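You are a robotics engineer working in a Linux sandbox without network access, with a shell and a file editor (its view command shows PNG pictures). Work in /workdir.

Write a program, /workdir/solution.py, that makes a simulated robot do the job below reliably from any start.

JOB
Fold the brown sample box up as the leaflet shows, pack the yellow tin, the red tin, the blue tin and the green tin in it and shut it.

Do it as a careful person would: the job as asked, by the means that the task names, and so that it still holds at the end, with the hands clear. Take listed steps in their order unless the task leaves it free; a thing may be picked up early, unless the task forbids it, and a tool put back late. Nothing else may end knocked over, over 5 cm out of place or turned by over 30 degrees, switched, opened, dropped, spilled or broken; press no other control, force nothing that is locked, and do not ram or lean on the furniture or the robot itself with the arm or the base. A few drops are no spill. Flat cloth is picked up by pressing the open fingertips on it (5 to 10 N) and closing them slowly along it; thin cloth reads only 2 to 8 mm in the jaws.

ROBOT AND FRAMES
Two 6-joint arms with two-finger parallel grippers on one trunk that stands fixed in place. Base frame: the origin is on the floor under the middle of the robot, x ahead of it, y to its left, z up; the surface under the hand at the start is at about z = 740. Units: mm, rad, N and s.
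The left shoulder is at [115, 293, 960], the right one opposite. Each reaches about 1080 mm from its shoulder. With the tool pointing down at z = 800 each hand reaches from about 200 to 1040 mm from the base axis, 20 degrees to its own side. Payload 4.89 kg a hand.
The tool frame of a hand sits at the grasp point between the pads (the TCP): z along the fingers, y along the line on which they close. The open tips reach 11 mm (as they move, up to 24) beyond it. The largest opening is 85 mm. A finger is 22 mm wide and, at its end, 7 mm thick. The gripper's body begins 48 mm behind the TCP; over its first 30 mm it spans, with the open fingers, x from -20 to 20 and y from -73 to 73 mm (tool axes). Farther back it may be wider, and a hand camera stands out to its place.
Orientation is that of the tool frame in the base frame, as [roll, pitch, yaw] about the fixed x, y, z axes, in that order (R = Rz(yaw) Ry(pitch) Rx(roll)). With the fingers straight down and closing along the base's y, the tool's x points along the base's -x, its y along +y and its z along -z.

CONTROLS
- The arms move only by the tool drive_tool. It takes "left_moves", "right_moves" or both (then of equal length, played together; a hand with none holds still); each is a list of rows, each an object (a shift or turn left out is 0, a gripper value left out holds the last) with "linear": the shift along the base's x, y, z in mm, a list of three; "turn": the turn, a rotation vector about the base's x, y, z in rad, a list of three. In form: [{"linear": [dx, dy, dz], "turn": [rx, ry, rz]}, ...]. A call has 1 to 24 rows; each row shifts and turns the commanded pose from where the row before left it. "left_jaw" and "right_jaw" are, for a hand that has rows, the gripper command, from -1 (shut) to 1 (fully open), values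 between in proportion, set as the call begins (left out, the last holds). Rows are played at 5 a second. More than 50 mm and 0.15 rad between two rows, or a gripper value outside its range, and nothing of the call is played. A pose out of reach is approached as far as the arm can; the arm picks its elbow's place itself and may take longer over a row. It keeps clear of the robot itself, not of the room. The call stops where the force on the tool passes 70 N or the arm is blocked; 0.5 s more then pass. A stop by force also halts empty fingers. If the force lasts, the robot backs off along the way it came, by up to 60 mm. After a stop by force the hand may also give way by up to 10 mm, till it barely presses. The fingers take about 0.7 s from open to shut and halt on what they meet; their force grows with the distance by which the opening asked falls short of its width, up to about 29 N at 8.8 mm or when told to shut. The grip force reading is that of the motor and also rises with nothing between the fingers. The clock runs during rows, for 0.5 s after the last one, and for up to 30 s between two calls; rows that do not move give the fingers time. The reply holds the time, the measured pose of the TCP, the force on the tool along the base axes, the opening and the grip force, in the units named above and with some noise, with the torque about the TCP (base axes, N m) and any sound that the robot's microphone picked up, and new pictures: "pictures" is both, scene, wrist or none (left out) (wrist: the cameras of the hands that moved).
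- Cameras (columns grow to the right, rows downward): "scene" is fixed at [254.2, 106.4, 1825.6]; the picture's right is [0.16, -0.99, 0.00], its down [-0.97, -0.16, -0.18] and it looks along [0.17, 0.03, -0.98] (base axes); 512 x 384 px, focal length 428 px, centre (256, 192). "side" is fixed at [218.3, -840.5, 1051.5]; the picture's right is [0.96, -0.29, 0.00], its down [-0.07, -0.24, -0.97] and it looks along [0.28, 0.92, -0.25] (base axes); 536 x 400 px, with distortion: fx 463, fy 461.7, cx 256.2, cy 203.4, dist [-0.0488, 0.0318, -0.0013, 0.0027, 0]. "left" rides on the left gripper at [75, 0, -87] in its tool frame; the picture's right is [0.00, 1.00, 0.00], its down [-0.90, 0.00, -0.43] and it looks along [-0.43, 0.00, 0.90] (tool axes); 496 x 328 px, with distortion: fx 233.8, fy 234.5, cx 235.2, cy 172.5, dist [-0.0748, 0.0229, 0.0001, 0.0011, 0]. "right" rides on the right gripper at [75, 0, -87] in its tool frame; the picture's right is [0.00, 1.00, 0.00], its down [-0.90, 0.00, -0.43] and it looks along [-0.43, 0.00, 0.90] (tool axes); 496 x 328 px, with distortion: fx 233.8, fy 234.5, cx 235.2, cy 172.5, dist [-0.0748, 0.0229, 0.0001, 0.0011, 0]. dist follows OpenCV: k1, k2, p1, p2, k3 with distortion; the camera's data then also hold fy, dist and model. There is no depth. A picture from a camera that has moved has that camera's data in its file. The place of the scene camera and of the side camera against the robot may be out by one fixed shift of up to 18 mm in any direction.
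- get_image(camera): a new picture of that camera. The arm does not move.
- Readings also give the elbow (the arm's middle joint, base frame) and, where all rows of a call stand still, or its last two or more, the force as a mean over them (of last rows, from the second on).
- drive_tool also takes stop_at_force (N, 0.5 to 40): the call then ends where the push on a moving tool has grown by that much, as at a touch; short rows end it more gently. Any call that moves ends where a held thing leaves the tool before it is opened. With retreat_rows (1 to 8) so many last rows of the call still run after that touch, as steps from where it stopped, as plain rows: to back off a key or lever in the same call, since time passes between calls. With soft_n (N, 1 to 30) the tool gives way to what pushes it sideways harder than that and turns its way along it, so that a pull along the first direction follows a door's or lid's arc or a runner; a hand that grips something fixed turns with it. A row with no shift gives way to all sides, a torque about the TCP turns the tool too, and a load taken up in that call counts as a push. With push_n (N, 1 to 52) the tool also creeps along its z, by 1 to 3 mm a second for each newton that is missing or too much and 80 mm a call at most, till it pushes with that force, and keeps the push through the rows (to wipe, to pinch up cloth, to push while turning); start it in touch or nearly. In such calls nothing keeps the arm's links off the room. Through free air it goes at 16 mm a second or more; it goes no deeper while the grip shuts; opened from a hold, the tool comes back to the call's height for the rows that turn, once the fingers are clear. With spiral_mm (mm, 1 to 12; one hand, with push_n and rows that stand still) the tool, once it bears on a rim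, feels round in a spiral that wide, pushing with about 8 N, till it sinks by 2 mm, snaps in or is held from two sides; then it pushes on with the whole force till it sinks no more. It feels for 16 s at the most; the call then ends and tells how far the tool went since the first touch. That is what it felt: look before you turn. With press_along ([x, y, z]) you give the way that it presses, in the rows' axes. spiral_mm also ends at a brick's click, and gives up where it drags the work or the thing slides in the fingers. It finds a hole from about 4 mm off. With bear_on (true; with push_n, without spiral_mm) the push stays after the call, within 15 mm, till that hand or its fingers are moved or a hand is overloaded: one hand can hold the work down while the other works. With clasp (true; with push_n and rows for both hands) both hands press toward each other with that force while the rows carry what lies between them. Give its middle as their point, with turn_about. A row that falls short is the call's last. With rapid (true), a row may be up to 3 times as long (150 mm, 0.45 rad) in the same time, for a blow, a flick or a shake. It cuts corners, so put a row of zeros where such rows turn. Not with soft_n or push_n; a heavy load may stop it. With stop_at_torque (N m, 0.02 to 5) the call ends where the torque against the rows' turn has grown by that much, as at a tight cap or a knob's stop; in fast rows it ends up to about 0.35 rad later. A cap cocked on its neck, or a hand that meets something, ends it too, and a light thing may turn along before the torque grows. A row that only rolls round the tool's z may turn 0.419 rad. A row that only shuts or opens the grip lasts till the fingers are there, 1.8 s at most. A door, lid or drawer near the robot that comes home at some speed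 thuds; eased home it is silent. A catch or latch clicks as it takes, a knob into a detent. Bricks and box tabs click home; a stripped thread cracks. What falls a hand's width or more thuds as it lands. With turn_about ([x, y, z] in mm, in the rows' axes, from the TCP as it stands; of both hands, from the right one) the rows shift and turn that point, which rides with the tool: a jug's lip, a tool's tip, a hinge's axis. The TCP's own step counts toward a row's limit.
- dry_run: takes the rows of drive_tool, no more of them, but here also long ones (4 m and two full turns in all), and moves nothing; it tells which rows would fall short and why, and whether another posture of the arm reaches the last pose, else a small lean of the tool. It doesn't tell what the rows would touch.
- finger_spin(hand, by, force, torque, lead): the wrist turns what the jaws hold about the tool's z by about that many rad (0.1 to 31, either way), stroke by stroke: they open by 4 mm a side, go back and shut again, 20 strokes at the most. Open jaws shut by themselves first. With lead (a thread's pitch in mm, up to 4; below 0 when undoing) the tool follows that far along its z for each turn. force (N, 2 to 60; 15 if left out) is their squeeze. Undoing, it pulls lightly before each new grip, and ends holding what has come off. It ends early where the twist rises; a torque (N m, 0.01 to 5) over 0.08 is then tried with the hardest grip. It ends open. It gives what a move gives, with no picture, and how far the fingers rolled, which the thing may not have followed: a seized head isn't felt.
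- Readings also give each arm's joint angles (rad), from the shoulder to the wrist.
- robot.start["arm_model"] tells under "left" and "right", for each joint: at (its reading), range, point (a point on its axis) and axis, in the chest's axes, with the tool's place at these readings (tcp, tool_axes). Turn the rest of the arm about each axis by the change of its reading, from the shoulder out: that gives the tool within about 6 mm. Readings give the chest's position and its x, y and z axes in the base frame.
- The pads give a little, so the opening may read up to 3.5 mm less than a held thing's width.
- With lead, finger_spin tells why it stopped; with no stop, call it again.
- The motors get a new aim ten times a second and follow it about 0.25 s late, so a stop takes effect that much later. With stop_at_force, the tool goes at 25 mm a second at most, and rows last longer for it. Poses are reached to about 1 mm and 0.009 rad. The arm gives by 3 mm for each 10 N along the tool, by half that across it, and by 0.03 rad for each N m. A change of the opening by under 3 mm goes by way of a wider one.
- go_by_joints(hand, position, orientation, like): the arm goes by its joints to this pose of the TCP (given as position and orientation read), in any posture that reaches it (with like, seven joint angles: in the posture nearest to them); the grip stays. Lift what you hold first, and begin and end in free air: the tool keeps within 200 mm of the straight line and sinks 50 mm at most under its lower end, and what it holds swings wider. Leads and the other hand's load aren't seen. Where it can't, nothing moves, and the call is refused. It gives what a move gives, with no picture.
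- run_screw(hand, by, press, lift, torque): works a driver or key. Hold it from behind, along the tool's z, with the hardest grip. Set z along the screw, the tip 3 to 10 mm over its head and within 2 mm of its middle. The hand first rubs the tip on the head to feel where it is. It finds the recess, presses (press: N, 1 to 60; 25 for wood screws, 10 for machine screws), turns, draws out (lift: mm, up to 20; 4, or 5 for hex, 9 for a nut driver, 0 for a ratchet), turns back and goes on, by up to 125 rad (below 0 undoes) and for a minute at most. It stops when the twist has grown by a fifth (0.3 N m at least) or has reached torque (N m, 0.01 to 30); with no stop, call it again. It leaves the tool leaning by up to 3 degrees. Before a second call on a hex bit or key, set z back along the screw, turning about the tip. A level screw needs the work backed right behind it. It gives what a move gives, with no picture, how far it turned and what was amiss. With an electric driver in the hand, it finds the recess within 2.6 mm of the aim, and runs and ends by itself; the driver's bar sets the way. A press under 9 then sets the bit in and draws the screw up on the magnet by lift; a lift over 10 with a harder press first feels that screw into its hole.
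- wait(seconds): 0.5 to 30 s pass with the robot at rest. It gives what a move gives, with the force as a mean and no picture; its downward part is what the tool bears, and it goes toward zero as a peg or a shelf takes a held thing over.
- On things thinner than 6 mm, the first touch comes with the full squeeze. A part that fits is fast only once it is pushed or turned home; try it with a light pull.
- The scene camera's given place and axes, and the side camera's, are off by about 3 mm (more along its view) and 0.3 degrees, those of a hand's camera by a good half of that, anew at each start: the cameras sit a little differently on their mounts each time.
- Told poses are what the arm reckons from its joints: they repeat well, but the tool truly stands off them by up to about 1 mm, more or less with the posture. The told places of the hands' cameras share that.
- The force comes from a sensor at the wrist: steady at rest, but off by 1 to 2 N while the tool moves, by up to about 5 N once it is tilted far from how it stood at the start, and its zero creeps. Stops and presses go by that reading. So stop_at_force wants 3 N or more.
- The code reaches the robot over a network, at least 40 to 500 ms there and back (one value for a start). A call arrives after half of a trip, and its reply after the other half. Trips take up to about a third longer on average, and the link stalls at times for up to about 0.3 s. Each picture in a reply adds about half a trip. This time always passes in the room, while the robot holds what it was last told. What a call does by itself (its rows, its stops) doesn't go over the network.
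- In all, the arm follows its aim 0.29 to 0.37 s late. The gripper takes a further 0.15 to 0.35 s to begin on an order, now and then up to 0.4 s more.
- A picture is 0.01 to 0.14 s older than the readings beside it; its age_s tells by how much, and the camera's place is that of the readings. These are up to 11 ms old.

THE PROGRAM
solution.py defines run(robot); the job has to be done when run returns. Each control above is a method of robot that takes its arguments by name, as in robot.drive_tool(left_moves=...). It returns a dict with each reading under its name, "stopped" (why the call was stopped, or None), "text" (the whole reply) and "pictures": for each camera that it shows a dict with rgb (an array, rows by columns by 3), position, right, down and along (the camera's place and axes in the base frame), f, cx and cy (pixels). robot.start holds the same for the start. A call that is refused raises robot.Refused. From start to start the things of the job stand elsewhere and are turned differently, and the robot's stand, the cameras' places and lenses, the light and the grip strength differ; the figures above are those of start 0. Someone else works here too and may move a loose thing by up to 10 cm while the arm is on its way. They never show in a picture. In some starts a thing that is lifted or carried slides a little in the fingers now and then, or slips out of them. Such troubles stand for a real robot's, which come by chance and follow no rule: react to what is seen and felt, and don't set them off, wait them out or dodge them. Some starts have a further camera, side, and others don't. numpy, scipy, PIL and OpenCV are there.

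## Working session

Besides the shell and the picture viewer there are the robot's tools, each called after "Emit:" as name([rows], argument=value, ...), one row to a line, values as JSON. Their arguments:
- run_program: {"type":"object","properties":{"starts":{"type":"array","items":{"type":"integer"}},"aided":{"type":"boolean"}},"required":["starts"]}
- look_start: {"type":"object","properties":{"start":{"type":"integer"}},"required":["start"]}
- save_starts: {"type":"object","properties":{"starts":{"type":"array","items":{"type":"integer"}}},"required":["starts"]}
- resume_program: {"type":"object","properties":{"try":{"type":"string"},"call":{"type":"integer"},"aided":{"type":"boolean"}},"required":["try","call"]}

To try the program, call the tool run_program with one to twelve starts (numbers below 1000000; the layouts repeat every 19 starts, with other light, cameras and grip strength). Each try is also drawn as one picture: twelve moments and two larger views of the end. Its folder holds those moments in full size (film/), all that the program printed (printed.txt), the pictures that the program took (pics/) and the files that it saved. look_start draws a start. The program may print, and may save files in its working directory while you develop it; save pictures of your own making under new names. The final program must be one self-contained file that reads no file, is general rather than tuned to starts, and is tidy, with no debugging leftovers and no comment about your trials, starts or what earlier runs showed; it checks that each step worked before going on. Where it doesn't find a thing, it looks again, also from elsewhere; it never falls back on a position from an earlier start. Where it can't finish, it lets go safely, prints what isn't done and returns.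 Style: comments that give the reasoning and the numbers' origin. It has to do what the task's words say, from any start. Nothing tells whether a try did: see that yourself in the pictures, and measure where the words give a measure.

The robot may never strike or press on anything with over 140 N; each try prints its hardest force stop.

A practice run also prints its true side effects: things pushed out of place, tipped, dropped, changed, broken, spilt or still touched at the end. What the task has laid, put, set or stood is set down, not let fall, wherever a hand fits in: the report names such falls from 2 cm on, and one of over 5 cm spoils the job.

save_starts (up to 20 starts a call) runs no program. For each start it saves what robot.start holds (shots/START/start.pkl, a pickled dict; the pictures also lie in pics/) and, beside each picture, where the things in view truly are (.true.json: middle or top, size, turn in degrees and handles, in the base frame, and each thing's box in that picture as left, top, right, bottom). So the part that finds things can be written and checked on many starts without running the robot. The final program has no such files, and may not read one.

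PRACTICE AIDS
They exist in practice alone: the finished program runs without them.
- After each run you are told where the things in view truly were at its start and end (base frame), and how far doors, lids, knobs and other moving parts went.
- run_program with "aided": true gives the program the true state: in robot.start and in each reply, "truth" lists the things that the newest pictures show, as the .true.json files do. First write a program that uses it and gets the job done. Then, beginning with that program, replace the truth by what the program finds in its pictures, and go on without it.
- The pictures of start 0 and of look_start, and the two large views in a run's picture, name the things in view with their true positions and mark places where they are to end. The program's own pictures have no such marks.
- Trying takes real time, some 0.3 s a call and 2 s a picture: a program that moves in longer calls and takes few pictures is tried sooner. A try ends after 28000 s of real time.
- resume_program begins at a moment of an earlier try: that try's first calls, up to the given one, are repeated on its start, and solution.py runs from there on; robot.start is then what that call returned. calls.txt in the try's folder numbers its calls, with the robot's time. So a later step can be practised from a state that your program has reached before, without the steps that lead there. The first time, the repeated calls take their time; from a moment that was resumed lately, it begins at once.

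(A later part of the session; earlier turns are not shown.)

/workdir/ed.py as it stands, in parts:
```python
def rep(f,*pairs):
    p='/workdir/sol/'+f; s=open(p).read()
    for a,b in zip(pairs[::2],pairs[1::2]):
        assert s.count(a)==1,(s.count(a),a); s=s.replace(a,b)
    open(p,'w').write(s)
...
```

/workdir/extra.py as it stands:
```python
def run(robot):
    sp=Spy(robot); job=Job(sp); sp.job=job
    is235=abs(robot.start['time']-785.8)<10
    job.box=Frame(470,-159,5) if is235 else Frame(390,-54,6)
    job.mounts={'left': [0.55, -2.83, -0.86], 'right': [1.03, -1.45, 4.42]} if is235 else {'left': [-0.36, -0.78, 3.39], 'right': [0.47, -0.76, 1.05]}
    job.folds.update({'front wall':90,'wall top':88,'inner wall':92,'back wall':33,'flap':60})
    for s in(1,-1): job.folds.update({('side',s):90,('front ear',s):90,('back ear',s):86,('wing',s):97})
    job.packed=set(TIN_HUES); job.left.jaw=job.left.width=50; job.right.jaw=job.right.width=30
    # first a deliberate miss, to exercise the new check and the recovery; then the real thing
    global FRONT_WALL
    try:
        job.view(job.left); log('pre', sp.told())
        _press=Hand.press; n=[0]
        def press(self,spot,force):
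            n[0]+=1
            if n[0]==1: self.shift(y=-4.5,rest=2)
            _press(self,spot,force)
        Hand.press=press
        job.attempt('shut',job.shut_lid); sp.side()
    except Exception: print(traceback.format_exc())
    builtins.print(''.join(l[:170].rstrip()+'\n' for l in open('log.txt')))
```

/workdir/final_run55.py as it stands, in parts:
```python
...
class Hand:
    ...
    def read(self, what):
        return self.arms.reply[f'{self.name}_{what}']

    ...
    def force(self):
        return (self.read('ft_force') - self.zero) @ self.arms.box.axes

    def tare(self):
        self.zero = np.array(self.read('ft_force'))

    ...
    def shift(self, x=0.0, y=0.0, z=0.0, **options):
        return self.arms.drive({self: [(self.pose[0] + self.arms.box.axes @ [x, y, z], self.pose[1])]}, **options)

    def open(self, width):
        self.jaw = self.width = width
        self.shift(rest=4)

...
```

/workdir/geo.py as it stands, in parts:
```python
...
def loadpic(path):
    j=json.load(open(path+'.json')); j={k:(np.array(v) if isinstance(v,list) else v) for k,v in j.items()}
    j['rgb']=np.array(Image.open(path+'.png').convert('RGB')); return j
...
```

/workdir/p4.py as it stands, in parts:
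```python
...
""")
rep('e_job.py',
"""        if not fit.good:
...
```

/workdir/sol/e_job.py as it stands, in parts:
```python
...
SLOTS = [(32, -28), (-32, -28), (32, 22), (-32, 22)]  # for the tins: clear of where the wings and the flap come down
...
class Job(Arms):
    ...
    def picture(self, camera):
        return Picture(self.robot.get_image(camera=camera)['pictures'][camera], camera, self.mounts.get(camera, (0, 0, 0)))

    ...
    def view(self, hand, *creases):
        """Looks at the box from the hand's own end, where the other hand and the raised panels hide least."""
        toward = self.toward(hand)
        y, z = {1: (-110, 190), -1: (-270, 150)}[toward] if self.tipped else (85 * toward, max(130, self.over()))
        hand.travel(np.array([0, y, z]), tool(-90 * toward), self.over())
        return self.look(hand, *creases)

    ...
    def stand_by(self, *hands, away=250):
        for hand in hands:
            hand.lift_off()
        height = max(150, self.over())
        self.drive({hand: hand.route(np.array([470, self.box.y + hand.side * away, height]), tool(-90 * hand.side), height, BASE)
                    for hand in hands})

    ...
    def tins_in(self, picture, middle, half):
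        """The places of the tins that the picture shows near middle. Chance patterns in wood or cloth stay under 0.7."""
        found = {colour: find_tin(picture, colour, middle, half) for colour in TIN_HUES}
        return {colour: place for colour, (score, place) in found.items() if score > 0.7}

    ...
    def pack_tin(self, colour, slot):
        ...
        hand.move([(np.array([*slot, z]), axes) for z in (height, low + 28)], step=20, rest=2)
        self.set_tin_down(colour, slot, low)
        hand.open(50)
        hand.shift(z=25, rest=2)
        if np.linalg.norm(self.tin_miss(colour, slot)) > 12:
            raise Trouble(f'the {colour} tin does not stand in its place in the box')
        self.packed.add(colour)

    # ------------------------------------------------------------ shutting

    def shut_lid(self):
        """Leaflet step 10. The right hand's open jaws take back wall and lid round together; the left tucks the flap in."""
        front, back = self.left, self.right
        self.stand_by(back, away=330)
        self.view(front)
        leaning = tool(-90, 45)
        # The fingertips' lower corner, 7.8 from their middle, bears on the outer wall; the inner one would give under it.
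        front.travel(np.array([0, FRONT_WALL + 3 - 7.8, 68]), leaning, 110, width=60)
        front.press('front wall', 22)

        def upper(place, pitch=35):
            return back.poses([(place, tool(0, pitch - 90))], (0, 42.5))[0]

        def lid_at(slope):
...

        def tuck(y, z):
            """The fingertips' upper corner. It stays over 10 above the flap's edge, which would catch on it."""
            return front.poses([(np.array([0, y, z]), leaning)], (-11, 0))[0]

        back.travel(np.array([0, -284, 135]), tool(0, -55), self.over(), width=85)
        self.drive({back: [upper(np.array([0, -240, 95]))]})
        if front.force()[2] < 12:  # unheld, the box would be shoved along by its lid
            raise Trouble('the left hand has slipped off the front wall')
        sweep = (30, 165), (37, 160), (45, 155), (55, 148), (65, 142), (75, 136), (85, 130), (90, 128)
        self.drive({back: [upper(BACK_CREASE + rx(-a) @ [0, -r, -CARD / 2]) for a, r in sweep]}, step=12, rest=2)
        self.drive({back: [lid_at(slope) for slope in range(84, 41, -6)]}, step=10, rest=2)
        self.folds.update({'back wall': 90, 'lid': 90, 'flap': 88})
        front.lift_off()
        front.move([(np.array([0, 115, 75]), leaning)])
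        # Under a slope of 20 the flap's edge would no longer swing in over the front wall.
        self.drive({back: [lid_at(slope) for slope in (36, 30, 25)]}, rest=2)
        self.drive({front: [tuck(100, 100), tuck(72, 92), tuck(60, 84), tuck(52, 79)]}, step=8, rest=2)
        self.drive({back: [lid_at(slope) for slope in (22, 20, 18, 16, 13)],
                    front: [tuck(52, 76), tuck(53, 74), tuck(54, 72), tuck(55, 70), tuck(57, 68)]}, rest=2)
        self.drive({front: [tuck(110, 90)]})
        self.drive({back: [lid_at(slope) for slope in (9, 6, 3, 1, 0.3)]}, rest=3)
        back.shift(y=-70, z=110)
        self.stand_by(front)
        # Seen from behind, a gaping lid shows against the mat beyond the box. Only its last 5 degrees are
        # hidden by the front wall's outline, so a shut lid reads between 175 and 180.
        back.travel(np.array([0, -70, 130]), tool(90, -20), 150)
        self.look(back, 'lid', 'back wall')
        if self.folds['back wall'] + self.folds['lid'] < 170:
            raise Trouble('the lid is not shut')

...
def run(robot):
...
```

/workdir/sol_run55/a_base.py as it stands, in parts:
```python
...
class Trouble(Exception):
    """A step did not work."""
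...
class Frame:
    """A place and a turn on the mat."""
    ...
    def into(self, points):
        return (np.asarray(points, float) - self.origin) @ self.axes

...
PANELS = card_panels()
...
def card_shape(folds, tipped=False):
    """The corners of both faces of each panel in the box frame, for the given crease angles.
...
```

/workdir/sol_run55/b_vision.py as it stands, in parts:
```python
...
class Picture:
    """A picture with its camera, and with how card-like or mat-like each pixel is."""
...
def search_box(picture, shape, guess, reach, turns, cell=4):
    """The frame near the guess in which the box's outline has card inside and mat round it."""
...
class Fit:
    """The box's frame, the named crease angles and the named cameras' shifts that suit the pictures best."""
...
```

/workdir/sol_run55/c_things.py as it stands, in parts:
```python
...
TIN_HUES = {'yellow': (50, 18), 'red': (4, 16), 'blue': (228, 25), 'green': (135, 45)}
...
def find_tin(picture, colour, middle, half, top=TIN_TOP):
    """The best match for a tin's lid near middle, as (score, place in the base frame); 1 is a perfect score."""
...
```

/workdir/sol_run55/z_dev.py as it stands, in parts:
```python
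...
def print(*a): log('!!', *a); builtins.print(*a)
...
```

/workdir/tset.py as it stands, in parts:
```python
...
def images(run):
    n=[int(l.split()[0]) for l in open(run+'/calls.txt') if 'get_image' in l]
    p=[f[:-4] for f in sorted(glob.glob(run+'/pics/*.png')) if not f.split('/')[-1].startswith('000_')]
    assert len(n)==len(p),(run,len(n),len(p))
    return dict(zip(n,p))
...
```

View /workdir/runs/058_start235/film.png

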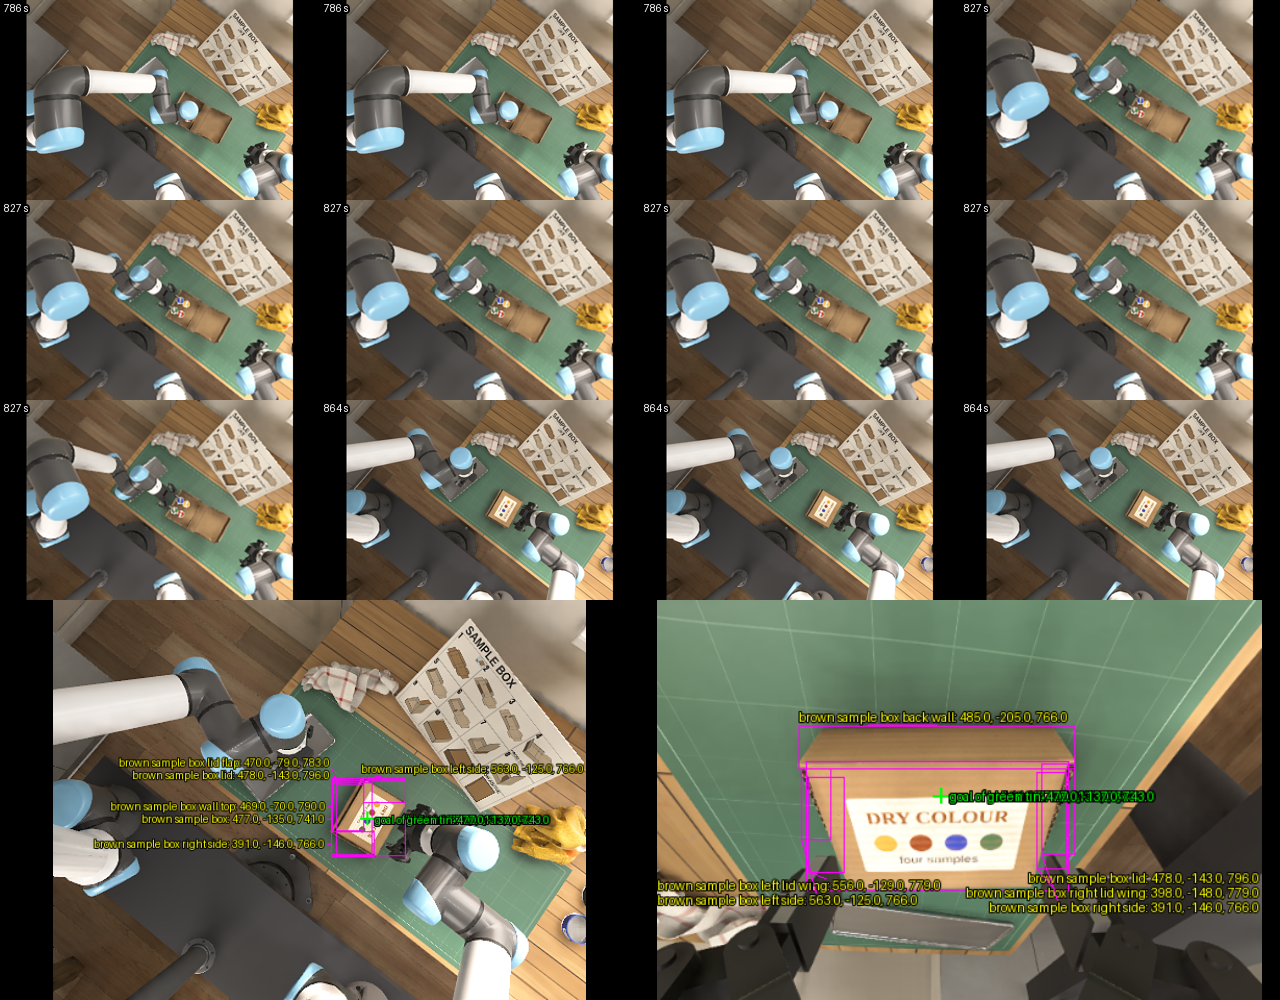

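```bash
cd /workdir; python - <<'E'
from ed import rep
rep('e_job.py','''    # ------------------------------------------------------------ shutting
''','''    def settle_tins(self):
        """Tins that have slid forward would stand under the flap, which comes down at Y = 57. They are packed anew."""
        self.view(self.left)
        tins = self.tins_in(self.picture('left'), self.box.origin, 100)
        if any(self.box.into(place)[1] + 20 > 54 for place in tins.values()):
            self.packed.clear()
        for colour, slot in zip(TIN_HUES, SLOTS):  # the back ones come first, and so make room
            if colour not in self.packed:
                self.pack_tin(colour, slot)
                self.view(self.left)

    # ------------------------------------------------------------ shutting
''')
rep('e_job.py',"""        self.stand_by(back, away=330)
        self.view(front)
        leaning""","""        self.stand_by(back, away=330)
        self.settle_tins()
        leaning""")
rep('e_job.py',"""            raise Trouble('the left hand has slipped off the front wall')
""","""            raise Trouble('the left hand has slipped off the front wall')
        back.tare()
""")
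rep('e_job.py',"""        back.shift(y=-70, z=110)
""","""        blocked = back.force()[2] > 10  # a free lid goes home with 3 N
        back.shift(y=-70, z=110)
""")
rep('e_job.py',"""        if self.folds['back wall'] + self.folds['lid'] < 170:""","""        if blocked or self.folds['back wall'] + self.folds['lid'] < 170:""")
E
cat > tsettle.py <<'E'
import sys
from tset import *
from geo import loadpic
from multiprocessing import Pool
exec(''.join(open('sol/'+f).read() for f in ('a_base.py','b_vision.py','c_things.py')))
F={**dict.fromkeys(PANELS,0.0),'front wall':90,'wall top':88,'inner wall':92,'back wall':35,'flap':58}
for s in (1,-1): F.update({('side',s):90,('front ear',s):90,('back ear',s):86,('wing',s):97})
def one(run):
    I=images(run); ks=[k for k in sorted(I) if I[k].endswith('left')]; k=ks[-1]
    p=Picture(loadpic(I[k]),'left'); guess=Frame(p.place[0]+17,p.place[1]-160,6)
    fr=search_box(p,card_shape(F),guess,60,np.arange(-9,10,3)); f=Fit([p],fr,F); fr=f.frame
    T={c:find_tin(p,c,fr.origin,100) for c in TIN_HUES}
    return run[5:]+' %.2f '%f.share+' '.join('%s %.2f (%3.0f %3.0f)'%(c[0],s,*fr.into(q)[:2]) for c,(s,q) in T.items())
runs=[r for g in ('043','045','051','054','055') for r in sorted(glob.glob(f'runs/{g}_*')) if 'shut.' in open(r+'/printed.txt').read()]
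with Pool(4) as P: print('\n'.join(P.map(one,runs)))
E
OMP_NUM_THREADS=1 python tsettle.py
```

```text
043_start201 0.75 y 0.43 (-29  27) r 0.08 (-35 -55) b 0.33 (  1 -21) g 0.16 (-44 -33)
043_start202 0.90 y 0.46 ( 51 -34) r 0.00 (  1 -45) b 0.40 (  2 -23) g 0.20 (-41 -20)
043_start203 0.88 y 0.42 ( 47 -29) r 0.00 ( 16 -35) b 0.24 (  2 -23) g 0.12 (-48  75)
043_start204 0.75 y 0.46 ( 52 -34) r 0.00 ( 47 -42) b 0.44 (  6 -26) g 0.12 (-59  77)
043_start205 0.89 y 0.46 ( 24  25) r 0.03 (-33 -59) b 0.37 (  3 -26) g 0.18 (-42 -21)
043_start206 0.91 y 0.43 ( 54 -17) r 0.00 (-13 -32) b 0.21 (  2 -24) g 0.15 (-85 -67)
043_start207 0.80 y 0.47 ( 47 -28) r 0.01 ( 43 -46) b 0.15 (  2 -26) g 0.11 (-85 -68)
043_start208 0.89 y 0.47 ( 51 -35) r 0.01 (  7 -25) b 0.50 (  4 -24) g 0.21 (-26 -22)
043_start209 0.87 y 0.44 ( 51 -18) r 0.04 (-12 -51) b 0.15 (  0 -23) g 0.15 (-27 -21)
043_start210 0.73 y 0.43 (-74 -52) r 0.00 ( 32 -41) b 0.21 (  3 -27) g 0.22 (-43 -35)
043_start211 0.63 y 0.44 ( 51 -16) r 0.00 (-10 -28) b 0.22 (  5 -22) g 0.15 (-82 -54)
045_start212 0.99 y 0.93 ( 33 -26) r 0.97 (-32 -30) b 0.94 ( 36  22) g 0.94 (-32  23)
045_start213 0.89 y 0.52 ( 33 -31) r 0.95 (-36 -31) b 0.96 ( 29  21) g 0.96 (-34  20)
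045_start214 1.00 y 0.94 ( 32 -26) r 0.95 (-33 -26) b 0.94 ( 31  22) g 0.94 (-34  23)
045_start215 0.99 y 0.94 ( 35 -28) r 0.96 (-31 -27) b 0.97 ( 34  22) g 0.94 (-31  23)
045_start216 0.99 y 0.95 ( 32 -26) r 0.95 (-33 -28) b 0.96 ( 31  22) g 0.94 (-32  23)
045_start217 1.00 y 0.91 ( 32 -26) r 0.97 (-33 -27) b 0.93 ( 32  22) g 0.96 (-32  24)
045_start218 1.00 y 0.96 ( 31 -29) r 0.95 (-34 -28) b 0.96 ( 31  22) g 0.95 (-32  22)
045_start219 0.98 y 0.93 ( 35 -28) r 0.97 (-32 -30) b 0.97 ( 35  22) g 0.93 (-31  24)
045_start220 0.98 y 0.97 ( 32 -30) r 0.96 (-33 -31) b 0.96 ( 31  22) g 0.96 (-34  22)
045_start221 1.00 y 0.95 ( 32 -26) r 0.96 (-33 -27) b 0.95 ( 33  24) g 0.94 (-34  22)
045_start222 0.98 y 0.94 ( 32 -27) r 0.96 (-33 -29) b 0.95 ( 34  22) g 0.95 (-33  23)
045_start223 0.98 y 0.95 ( 32 -26) r 0.93 (-32 -27) b 0.95 ( 31  24) g 0.92 (-32  23)
051_start303 0.96 y 0.95 ( 35 -26) r 0.98 (-31 -29) b 0.96 ( 35  24) g 0.92 (-31  24)
051_start306 0.97 y 0.97 ( 30 -29) r 0.98 (-33 -30) b 0.95 ( 31  22) g 0.95 (-33  20)
051_start319 0.99 y 0.97 ( 33 -31) r 0.97 (-32 -30) b 0.96 ( 34  20) g 0.95 (-32  20)
051_start323 1.00 y 0.94 ( 32 -27) r 0.94 (-33 -27) b 0.96 ( 32  22) g 0.94 (-32  23)
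051_start349 0.86 y 0.93 ( 33 -30) r 0.97 (-33 -29) b 0.98 ( 32  23) g 0.96 (-33  23)
051_start354 0.91 y 0.96 ( 30 -26) r 0.96 (-33 -26) b 0.95 ( 30  25) g 0.95 (-34  24)
051_start356 0.98 y 0.96 ( 34 -29) r 0.94 (-32 -30) b 0.94 ( 34  22) g 0.86 (-29  21)
051_start372 0.97 y 0.96 ( 30 -29) r 0.96 (-33 -30) b 0.95 ( 31  21) g 0.94 (-34  20)
051_start374 1.00 y 0.93 ( 33 -27) r 0.96 (-34 -28) b 0.96 ( 33  22) g 0.96 (-34  22)
051_start381 0.99 y 0.94 ( 32 -29) r 0.97 (-31 -29) b 0.97 ( 34  22) g 0.95 (-31  21)
054_start321 1.00 y 0.96 ( 34 -28) r 0.94 (-31 -28) b 0.93 ( 34  21) g 0.95 (-32  22)
054_start329 0.99 y 0.94 ( 34 -27) r 0.96 (-33 -27) b 0.95 ( 34  24) g 0.93 (-31  24)
054_start381 1.00 y 0.94 ( 32 -29) r 0.98 (-31 -30) b 0.98 ( 32  23) g 0.95 (-31  21)
055_start224 0.99 y 0.96 ( 30 -29) r 0.96 (-35 -30) b 0.95 ( 31  19) g 0.93 (-34  20)
055_start225 0.94 y 0.97 ( 33 -29) r 0.94 (-32 -30) b 0.96 ( 34  21) g 0.96 (-33  20)
055_start226 0.98 y 0.96 ( 31 -29) r 0.95 (-32 -29) b 0.94 ( 31  20) g 0.95 (-32  20)
055_start227 1.00 y 0.95 ( 34 -26) r 0.96 (-31 -26) b 0.93 ( 34  23) g 0.92 (-31  22)
055_start228 1.00 y 0.97 ( 31 -29) r 0.97 (-35 -29) b 0.97 ( 33  22) g 0.92 (-34  22)
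055_start229 0.99 y 0.95 ( 35 -27) r 0.97 (-32 -27) b 0.93 ( 34  22) g 0.94 (-31  23)
055_start230 0.82 y 0.95 ( 35  -7) r 0.96 (-32 -11) b 0.94 ( 34  32) g 0.93 (-31  29)
055_start231 0.99 y 0.93 ( 30 -30) r 0.97 (-35 -30) b 0.95 ( 31  21) g 0.97 (-32  21)
055_start232 1.00 y 0.94 ( 32 -26) r 0.97 (-33 -28) b 0.96 ( 33  24) g 0.94 (-32  23)
055_start233 0.86 y 0.94 ( 33 -31) r 0.94 (-32 -30) b 0.97 ( 34  21) g 0.97 (-31  21)
055_start234 1.00 y 0.95 ( 33 -28) r 0.95 (-31 -28) b 0.96 ( 33  23) g 0.98 (-32  23)
055_start235 0.91 y 0.97 ( 32 -46) r 0.95 (-31 -45) b 0.96 ( 35   0) g 0.95 (-33   2)
```

```bash
cd /workdir; python - <<'E'
s=open('extra.py').read()
s=s.replace("    # first a deliberate","    job.mounts['scene']=np.zeros(3)\n    # first a deliberate")
s=s.replace("l[:170].rstrip()+'\\n' for l in open('log.txt'))","l[:130].rstrip()+'\\n' for l in open('log.txt') if not any(w in l for w in('travel:','stand_by:','close')))")
open('extra.py','w').write(s)
E
./mk dev
```

```text
1479 solution.py
```

Emit:
resume_program(try="055_start235", call=366, aided=true)

```text
start 235: the program ran to its end; ended at 985 s after 114 calls; force stops 0; side effects: none; picture: runs/059_start235/film.png
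truly, at the start (base frame, mm): brown sample box middle [417.0, -208.0, 741.0], turned 152.0 degrees; yellow tin middle [373.0, 172.0, 754.0], turned -122.0 degrees; brown sample box inside top [416.0, -209.0, 743.0], turned 152.0 degrees; red tin middle [444.0, 174.0, 754.0], turned -108.0 degrees; blue tin middle [508.0, 144.0, 754.0], turned -94.0 degrees; green tin middle [579.0, 145.0, 754.0], turned -80.0 degrees; sample box leaflet middle [846.0, -217.0, 873.0], turned -108.0 degrees; brown sample box left front ear middle [559.0, -175.0, 741.0], turned to -0.0 degrees (shut 90.0, open 0.0); brown sample box left side middle [515.0, -259.0, 741.0], turned to -0.0 degrees (shut 90.0, open 0.0); brown sample box left back ear middle [472.0, -341.0, 741.0], turned to 0.0 degrees (shut 90.0, open 0.0); brown sample box front wall middle [460.0, -125.0, 741.0], turned to -0.0 degrees (shut 90.0, open 0.0); brown sample box wall top middle [473.0, -101.0, 741.0], turned to -0.0 degrees (shut 90.0, open 0.0); checked towel middle [776.0, 143.0, 760.0], its own corners [[819.0, 24.0, 741.0], [868.0, 79.0, 741.0], [669.0, 241.0, 743.0], [787.0, 135.0, 785.0]], 22% lying open; sample tray middle [476.0, 159.0, 744.0], turned -102.0 degrees; brown sample box inner wall middle [486.0, -77.0, 741.0], turned to -0.0 degrees (shut 90.0, open 0.0); brown sample box back wall middle [374.0, -290.0, 741.0], turned to -0.0 degrees (shut 90.0, open 0.0)
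truly, at the end (base frame, mm): brown sample box middle [476.0, -134.0, 741.0], turned -173.0 degrees; yellow tin middle [511.0, -156.0, 753.0], turned 167.0 degrees; brown sample box inside top [477.0, -136.0, 743.0], turned -173.0 degrees; red tin middle [446.0, -164.0, 753.0], turned 173.0 degrees; blue tin middle [506.0, -108.0, 753.0], turned -134.0 degrees; green tin middle [439.0, -115.0, 753.0], turned -138.0 degrees; brown sample box lid middle [477.0, -141.0, 791.0], turned to 91.6 degrees (shut 90.0, open 0.0); brown sample box back wall middle [485.0, -204.0, 766.0], turned to 87.3 degrees (shut 90.0, open 0.0); brown sample box right back ear middle [425.0, -207.0, 766.0], turned to 89.4 degrees (shut 90.0, open 0.0); brown sample box left back ear middle [543.0, -192.0, 765.0], turned to 89.4 degrees (shut 90.0, open 0.0); brown sample box right lid wing middle [398.0, -148.0, 773.0], turned to 96.8 degrees (shut 90.0, open 0.0); brown sample box left lid wing middle [556.0, -128.0, 773.0], turned to 97.1 degrees (shut 90.0, open 0.0); brown sample box right side middle [390.0, -145.0, 766.0], turned to 89.1 degrees (shut 90.0, open 0.0); brown sample box left side middle [562.0, -124.0, 766.0], turned to 90.4 degrees (shut 90.0, open 0.0); brown sample box wall top middle [468.0, -69.0, 790.0], turned to 86.9 degrees (shut 90.0, open 0.0); sample tray middle [476.0, 159.0, 744.0], turned -102.0 degrees
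truly, parts that move: brown sample box left front ear turns from 90 (shut) to 0 (open) degrees: -0 at the start, -0 to -0 on the way, -0 at the end; brown sample box left side turns from 90 (shut) to 0 (open) degrees: -0 at the start, -0 to 90.7 on the way, 90.4 at the end; brown sample box left back ear turns from 90 (shut) to 0 (open) degrees: 0 at the start, 0 to 90 on the way, 89.4 at the end; brown sample box front wall turns from 90 (shut) to 0 (open) degrees: -0 at the start, -0 to 90.6 on the way, 89.4 at the end; brown sample box wall top turns from 90 (shut) to 0 (open) degrees: -0 at the start, -0 to 87 on the way, 86.9 at the end; brown sample box inner wall turns from 90 (shut) to 0 (open) degrees: -0 at the start, -0 to 94.1 on the way, 92.2 at the end; brown sample box back wall turns from 90 (shut) to 0 (open) degrees: -0 at the start, -0 to 90.5 on the way, 87.3 at the end; brown sample box right side turns from 90 (shut) to 0 (open) degrees: 89 at the start, 89 to 89.1 on the way, 89.1 at the end
/pack_tin |l [32.1 22.1 10.5] F[0 0 1] w50.4
#75 t915 pack_tin:1253/settle_tins |l [32.3 22.2 35.3] F[0 0 0] w50.4
  L #78 left (474.9 -138.2 7.1) gap 2.4 n109 0.96   | T err [1.3 2.1] -0 tilt 0; S+ 91 S- 89 FW 89 WT 87 IW 92 be+ 88 be- 89 Lid -
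  tins #79 scene yellow [ 45.  -19.5] err [-11.  -7.  13.] red [-21.8 -21.7] err [-10.   -6.5  13. ] green [-20.7  47.7] err [-11.
  tins #81 left red [-33.1 -27.9] err [ 0.5  1.  13. ] blue [32.  21.4] err [ 1.  2. 13.] green [-33.7  40.2] err [ 0.5  2.5 13. ]
#82 t923 take_tin:1216/pack_tin |l [-33.6  40.2  34.4] F[-1  0  1] w56.4
#84 t925 take_tin:1224/pack_tin |l [-33.7  40.4  10.9] F[-1  0  0] w56.4
#85 t928 pinch:542/take_tin |l [-33.7  40.4   8.5] F[0 0 0] w40.0
  L #87 left (473.9 -137.8 7.0) gap 1.5 n150 0.95   | T err [2.3 1.5] 0 tilt 0; S+ 91 S- 89 FW 89 WT 87 IW 92 be+ 88 be- 89 BW 31
#88 t932 pack_tin:1250/settle_tins |l [-31.9  21.8  38.6] F[0 0 0] w40.0
#89 t936 touch:580/set_tin_down |l [-31.8  21.7   8.4] F[1 0 1] w40.0 touch
#91 t938 open:537/pack_tin |l [-31.8  21.7  10.1] F[1 0 0] w50.4
#92 t940 pack_tin:1253/settle_tins |l [-31.9  21.8  35. ] F[0 0 0] w50.4
  L #95 left (475.5 -137.4 7.0) gap 1.7 n108 0.94   | T err [0.7 1.4] -0 tilt 0; S+ 91 S- 89 FW 89 WT 87 IW 92 be+ 88 be- 89 Lid -
#97 t948 touch:580/press |l [-0.1 60.2 59.1] F[0 0 0] w60.4 touch
#98 t950 press:587/press |l [ 0.1 60.1 58.7] F[-2  0 22] w60.8
#100 t955 shut_lid:1297/_run_code |r [  -0.1 -264.7   60.7] F[-1  2 -1] w85.2 o[-1  4 22]
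#101 t960 shut_lid:1302/_run_code |r [  0.2 -94.9  94.6] F[ 0 -1  0] w85.2 o[-2  6 22]
#102 t962 shut_lid:1303/_run_code |r [  0.6 -41.6  74.6] F[ 1 -1  2] w85.2 o[-1  6 22]
#103 t964 lift_off:594/shut_lid |l [ 0.3 60.7 59.6] F[0 0 0] w60.0 left-tool
#104 t965 lift_off:594/shut_lid |l [-0.6 60.  82.6] F[ 0  0 -1] w60.0
#105 t966 shut_lid:1306/_run_code |l [  0.7 114.9  74.9] F[ 0 -1 -1] w60.0
#106 t968 shut_lid:1308/_run_code |r [  0.5 -35.3  64. ] F[ 0 -2  2] w85.2
#107 t971 shut_lid:1309/_run_code |l [ 0.8 60.4 71.2] F[-1  3  0] w60.4
#108 t974 shut_lid:1310/_run_code |l [ 1.2 64.6 60.1] F[0 0 0] w60.0 |r [  0.7 -32.5  55. ] F[ 1 -3  3] w85.6
#109 t975 shut_lid:1312/_run_code |l [  0.9 117.5  82. ] F[ 0  0 -1] w60.0
#110 t977 shut_lid:1313/_run_code |r [  0.7 -30.4  40.3] F[ 0 -1  3] w85.2
#111 t978 shut_lid:1315/_run_code |r [  -0.1 -101.4  150. ] F[ 0 -1  0] w85.2
  L #114 right (475.5 -134.6 7.1) gap 3.1 n345 1.00   Lid=90~0 BW=87~0 | T err [0.5 0.5] -0 tilt 0; S+ 90 S- 89 WT 87 be+ 89 be- 8
```

```bash
cd /workdir; mv extra.py extra_settle.py; ./mk final; diff final_run55.py solution.py; python -m pyflakes solution.py 2>&1 | head; awk 'length>135' solution.py | wc -l; cp solution.py final_run60.py; rm -rf sol_run60; cp -r sol sol_run60
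```

```text
1373 solution.py
1257a1258,1268
>     def settle_tins(self):
>         """Tins that have slid forward would stand under the flap, which comes down at Y = 57. They are packed anew."""
>         self.view(self.left)
>         tins = self.tins_in(self.picture('left'), self.box.origin, 100)
>         if any(self.box.into(place)[1] + 20 > 54 for place in tins.values()):
>             self.packed.clear()
>         for colour, slot in zip(TIN_HUES, SLOTS):  # the back ones come first, and so make room
>             if colour not in self.packed:
>                 self.pack_tin(colour, slot)
>                 self.view(self.left)
> 
1264c1275
<         self.view(front)
---
>         self.settle_tins()
1266c1277,1278
<         front.travel(np.array([0, FRONT_WALL - 7.8, 68]), leaning, 110, width=60)
---
>         # The fingertips' lower corner, 7.8 from their middle, bears on the outer wall; the inner one would give under it.
>         front.travel(np.array([0, FRONT_WALL + 3 - 7.8, 68]), leaning, 110, width=60)
1285a1298,1300
>         if front.force()[2] < 12:  # unheld, the box would be shoved along by its lid
>             raise Trouble('the left hand has slipped off the front wall')
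>         back.tare()
1298a1314
>         blocked = back.force()[2] > 10  # a free lid goes home with 3 N
1305c1321
<         if self.folds['back wall'] + self.folds['lid'] < 170:
---
>         if blocked or self.folds['back wall'] + self.folds['lid'] < 170:
python3.13: No module named pyflakes
0
```

Emit:
run_program(starts=[236,237,238,239,240,241,242,243,244,245,246,247])

```text
start 236: the program ran to its end; ended at 1019 s after 452 calls; force stops 0; side effects: none; picture: runs/060_start236/film.png
truly, at the start (base frame, mm): brown sample box middle [425.0, -185.0, 741.0], turned 176.0 degrees; yellow tin middle [393.0, 136.0, 754.0], turned -98.0 degrees; brown sample box inside top [425.0, -186.0, 743.0], turned 176.0 degrees; red tin middle [458.0, 166.0, 754.0], turned -84.0 degrees; blue tin middle [528.0, 165.0, 754.0], turned -70.0 degrees; green tin middle [593.0, 195.0, 754.0], turned -56.0 degrees; brown sample box left front ear middle [542.0, -97.0, 741.0], turned to -0.0 degrees (shut 90.0, open 0.0); brown sample box left side middle [536.0, -192.0, 741.0], turned to 0.0 degrees (shut 90.0, open 0.0); sample tray middle [493.0, 165.0, 744.0], turned -78.0 degrees; brown sample box front wall middle [432.0, -92.0, 741.0], turned to -0.0 degrees (shut 90.0, open 0.0); brown sample box wall top middle [433.0, -64.0, 741.0], turned to -0.0 degrees (shut 90.0, open 0.0); brown sample box left back ear middle [529.0, -285.0, 741.0], turned to 0.0 degrees (shut 90.0, open 0.0); brown sample box inner wall middle [435.0, -37.0, 741.0], turned to 0.0 degrees (shut 90.0, open 0.0); sample box leaflet middle [793.0, -244.0, 873.0], turned -88.0 degrees; brown sample box back wall middle [419.0, -278.0, 741.0], turned to -0.0 degrees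 (shut 90.0, open 0.0); brown sample box right front ear middle [321.0, -83.0, 741.0], turned to -0.0 degrees (shut 90.0, open 0.0)
truly, at the end (base frame, mm): brown sample box middle [490.0, -146.0, 741.0], turned -174.0 degrees; yellow tin middle [523.0, -168.0, 753.0], turned -138.0 degrees; brown sample box inside top [490.0, -148.0, 743.0], turned -174.0 degrees; red tin middle [459.0, -174.0, 753.0], turned -133.0 degrees; blue tin middle [518.0, -118.0, 753.0], turned -126.0 degrees; green tin middle [455.0, -124.0, 753.0], turned -117.0 degrees; sample tray middle [493.0, 165.0, 744.0], turned -78.0 degrees; brown sample box wall top middle [483.0, -81.0, 789.0], turned to 93.9 degrees (shut 90.0, open 0.0); brown sample box right back ear middle [437.0, -218.0, 766.0], turned to 89.4 degrees (shut 90.0, open 0.0); brown sample box back wall middle [497.0, -216.0, 766.0], turned to 87.3 degrees (shut 90.0, open 0.0); brown sample box front wall middle [482.0, -77.0, 766.0], turned to 89.4 degrees (shut 90.0, open 0.0); brown sample box inner wall middle [483.0, -84.0, 765.0], turned to 85.2 degrees (shut 90.0, open 0.0); brown sample box left front ear middle [540.0, -75.0, 766.0], turned to 89.6 degrees (shut 90.0, open 0.0); brown sample box lid flap middle [484.0, -89.0, 773.0], turned to 88.0 degrees (shut 90.0, open 0.0); brown sample box right front ear middle [426.0, -87.0, 766.0], turned to 89.6 degrees (shut 90.0, open 0.0); brown sample box left back ear middle [556.0, -206.0, 766.0], turned to 89.4 degrees (shut 90.0, open 0.0)
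truly, parts that move: brown sample box left front ear turns from 90 (shut) to 0 (open) degrees: -0 at the start, -14.8 to 161.1 on the way, 89.6 at the end; brown sample box left side turns from 90 (shut) to 0 (open) degrees: 0 at the start, 0 to 141.6 on the way, 89.7 at the end; brown sample box front wall turns from 90 (shut) to 0 (open) degrees: -0 at the start, -0.1 to 90.6 on the way, 89.4 at the end; brown sample box wall top turns from 90 (shut) to 0 (open) degrees: -0 at the start, -0 to 98.6 on the way, 93.9 at the end; brown sample box left back ear turns from 90 (shut) to 0 (open) degrees: 0 at the start, -14.7 to 158.4 on the way, 89.4 at the end; brown sample box inner wall turns from 90 (shut) to 0 (open) degrees: 0 at the start, 0 to 108.6 on the way, 85.2 at the end; brown sample box back wall turns from 90 (shut) to 0 (open) degrees: -0 at the start, -0.7 to 91.4 on the way, 87.3 at the end; brown sample box right front ear turns from 90 (shut) to 0 (open) degrees: -0 at the start, -13.6 to 161.2 on the way, 89.6 at the end
Trying to shut the lid: the lid is not shut
Trying to shut the lid: the lid is not shut
Trying to shut the lid: the left hand does not feel the card
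The box is folded, packed and shut.

start 237: the program ran to its end; ended at 843 s after 388 calls; force stops 0; side effects: none; picture: runs/060_start237/film.png
truly, at the start (base frame, mm): brown sample box middle [501.0, -57.0, 741.0], turned -173.0 degrees; yellow tin middle [304.0, 227.0, 754.0], turned -103.0 degrees; brown sample box inside top [501.0, -59.0, 743.0], turned -173.0 degrees; red tin middle [371.0, 252.0, 754.0], turned -89.0 degrees; blue tin middle [441.0, 245.0, 754.0], turned -75.0 degrees; green tin middle [508.0, 270.0, 754.0], turned -61.0 degrees; sample box leaflet middle [807.0, -71.0, 873.0], turned -74.0 degrees; brown sample box left back ear middle [622.0, -136.0, 741.0], turned to 0.0 degrees (shut 90.0, open 0.0); brown sample box left lid wing middle [622.0, -228.0, 741.0], turned to 0.0 degrees (shut 90.0, open 0.0); brown sample box left side middle [611.0, -44.0, 741.0], turned to 0.0 degrees (shut 90.0, open 0.0); brown sample box back wall middle [512.0, -149.0, 741.0], turned to -0.0 degrees (shut 90.0, open 0.0); brown sample box lid middle [523.0, -237.0, 741.0], turned to 0.0 degrees (shut 90.0, open 0.0); checked towel middle [726.0, 293.0, 760.0], its own corners [[769.0, 174.0, 741.0], [818.0, 229.0, 741.0], [619.0, 391.0, 743.0], [737.0, 285.0, 785.0]], 22% lying open; sample tray middle [406.0, 249.0, 744.0], turned -83.0 degrees; brown sample box left front ear middle [599.0, 51.0, 741.0], turned to -0.0 degrees (shut 90.0, open 0.0); brown sample box lid flap middle [533.0, -320.0, 741.0], turned to 0.0 degrees (shut 90.0, open 0.0)
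truly, at the end (base frame, mm): brown sample box middle [474.0, -74.0, 741.0], turned -174.0 degrees; yellow tin middle [511.0, -98.0, 753.0], turned -148.0 degrees; brown sample box inside top [474.0, -75.0, 743.0], turned -174.0 degrees; red tin middle [445.0, -103.0, 753.0], turned -125.0 degrees; blue tin middle [504.0, -46.0, 753.0], turned -134.0 degrees; green tin middle [440.0, -53.0, 753.0], turned -126.0 degrees; sample tray middle [406.0, 249.0, 744.0], turned -83.0 degrees; brown sample box wall top middle [467.0, -8.0, 790.0], turned to 87.5 degrees (shut 90.0, open 0.0); brown sample box back wall middle [482.0, -143.0, 766.0], turned to 87.3 degrees (shut 90.0, open 0.0); brown sample box right back ear middle [422.0, -146.0, 766.0], turned to 89.4 degrees (shut 90.0, open 0.0); brown sample box front wall middle [466.0, -5.0, 766.0], turned to 89.4 degrees (shut 90.0, open 0.0); brown sample box left front ear middle [524.0, -2.0, 765.0], turned to 89.6 degrees (shut 90.0, open 0.0); brown sample box inner wall middle [467.0, -12.0, 766.0], turned to 91.7 degrees (shut 90.0, open 0.0); yellow t-shirt middle [711.0, -430.0, 775.0], its own corners (two of the hem, then the upper outer ends) [[792.0, -435.0, 742.0], [716.0, -453.0, 741.0], [695.0, -332.0, 741.0], [772.0, -503.0, 743.0]], the middle of its top edge [619.0, -377.0, 742.0], 17% lying open; brown sample box lid flap middle [468.0, -16.0, 772.0], turned to 87.9 degrees (shut 90.0, open 0.0); brown sample box right front ear middle [410.0, -14.0, 766.0], turned to 89.6 degrees (shut 90.0, open 0.0)
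truly, parts that move: brown sample box left back ear turns from 90 (shut) to 0 (open) degrees: 0 at the start, -11.2 to 158.7 on the way, 89.4 at the end; brown sample box left lid wing turns from 90 (shut) to 0 (open) degrees: 0 at the start, 0 to 172 on the way, 97 at the end; brown sample box left side turns from 90 (shut) to 0 (open) degrees: 0 at the start, 0 to 139.9 on the way, 90.5 at the end; brown sample box back wall turns from 90 (shut) to 0 (open) degrees: -0 at the start, -0.8 to 90.6 on the way, 87.3 at the end; brown sample box lid turns from 90 (shut) to 0 (open) degrees: 0 at the start, -1.1 to 91.5 on the way, 91.5 at the end; brown sample box left front ear turns from 90 (shut) to 0 (open) degrees: -0 at the start, -11.2 to 160.6 on the way, 89.6 at the end; brown sample box lid flap turns from 90 (shut) to 0 (open) degrees: 0 at the start, 0 to 111.1 on the way, 87.9 at the end; brown sample box inner wall turns from 90 (shut) to 0 (open) degrees: 0 at the start, 0 to 109.3 on the way, 91.7 at the end
The box is folded, packed and shut.

start 238: the program ran to its end; ended at 888 s after 395 calls; force stops 0; side effects: none; picture: runs/060_start238/film.png
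truly, at the start (base frame, mm): brown sample box middle [425.0, -120.0, 741.0], turned -148.0 degrees; yellow tin middle [304.0, 288.0, 754.0], turned -115.0 degrees; brown sample box inside top [426.0, -121.0, 743.0], turned -148.0 degrees; red tin middle [374.0, 297.0, 754.0], turned -101.0 degrees; blue tin middle [441.0, 275.0, 754.0], turned -87.0 degrees; green tin middle [512.0, 284.0, 754.0], turned -73.0 degrees; sample box leaflet middle [775.0, -134.0, 873.0], turned -79.0 degrees; brown sample box left back ear middle [568.0, -141.0, 741.0], turned to 0.0 degrees (shut 90.0, open 0.0); brown sample box left lid wing middle [607.0, -224.0, 741.0], turned to 0.0 degrees (shut 90.0, open 0.0); brown sample box left side middle [519.0, -62.0, 741.0], turned to 0.0 degrees (shut 90.0, open 0.0); brown sample box back wall middle [474.0, -199.0, 741.0], turned to -0.0 degrees (shut 90.0, open 0.0); brown sample box lid middle [520.0, -274.0, 741.0], turned to 0.0 degrees (shut 90.0, open 0.0); brown sample box left front ear middle [469.0, 19.0, 741.0], turned to -0.0 degrees (shut 90.0, open 0.0); brown sample box lid flap middle [564.0, -345.0, 741.0], turned to 0.0 degrees (shut 90.0, open 0.0); brown sample box front wall middle [376.0, -41.0, 741.0], turned to -0.0 degrees (shut 90.0, open 0.0); brown sample box right back ear middle [380.0, -257.0, 741.0], turned to 0.0 degrees (shut 90.0, open 0.0)
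truly, at the end (base frame, mm): brown sample box middle [455.0, -104.0, 741.0], turned -173.0 degrees; yellow tin middle [491.0, -131.0, 753.0], turned -169.0 degrees; brown sample box inside top [455.0, -106.0, 743.0], turned -173.0 degrees; red tin middle [428.0, -137.0, 753.0], turned -163.0 degrees; blue tin middle [485.0, -78.0, 753.0], turned -149.0 degrees; green tin middle [422.0, -86.0, 753.0], turned -139.0 degrees; sample tray middle [408.0, 286.0, 744.0], turned -95.0 degrees; brown sample box wall top middle [447.0, -39.0, 790.0], turned to 87.1 degrees (shut 90.0, open 0.0); brown sample box back wall middle [464.0, -174.0, 766.0], turned to 87.3 degrees (shut 90.0, open 0.0); brown sample box left front ear middle [504.0, -32.0, 766.0], turned to 89.6 degrees (shut 90.0, open 0.0); brown sample box right back ear middle [404.0, -177.0, 766.0], turned to 89.4 degrees (shut 90.0, open 0.0); brown sample box front wall middle [446.0, -36.0, 766.0], turned to 89.4 degrees (shut 90.0, open 0.0); brown sample box inner wall middle [447.0, -43.0, 766.0], turned to 92.1 degrees (shut 90.0, open 0.0); brown sample box lid flap middle [448.0, -47.0, 772.0], turned to 87.7 degrees (shut 90.0, open 0.0); yellow t-shirt middle [711.0, -480.0, 775.0], its own corners (two of the hem, then the upper outer ends) [[792.0, -484.0, 742.0], [716.0, -503.0, 741.0], [695.0, -381.0, 741.0], [772.0, -553.0, 743.0]], the middle of its top edge [620.0, -427.0, 742.0], 17% lying open; brown sample box left back ear middle [523.0, -162.0, 766.0], turned to 89.4 degrees (shut 90.0, open 0.0)
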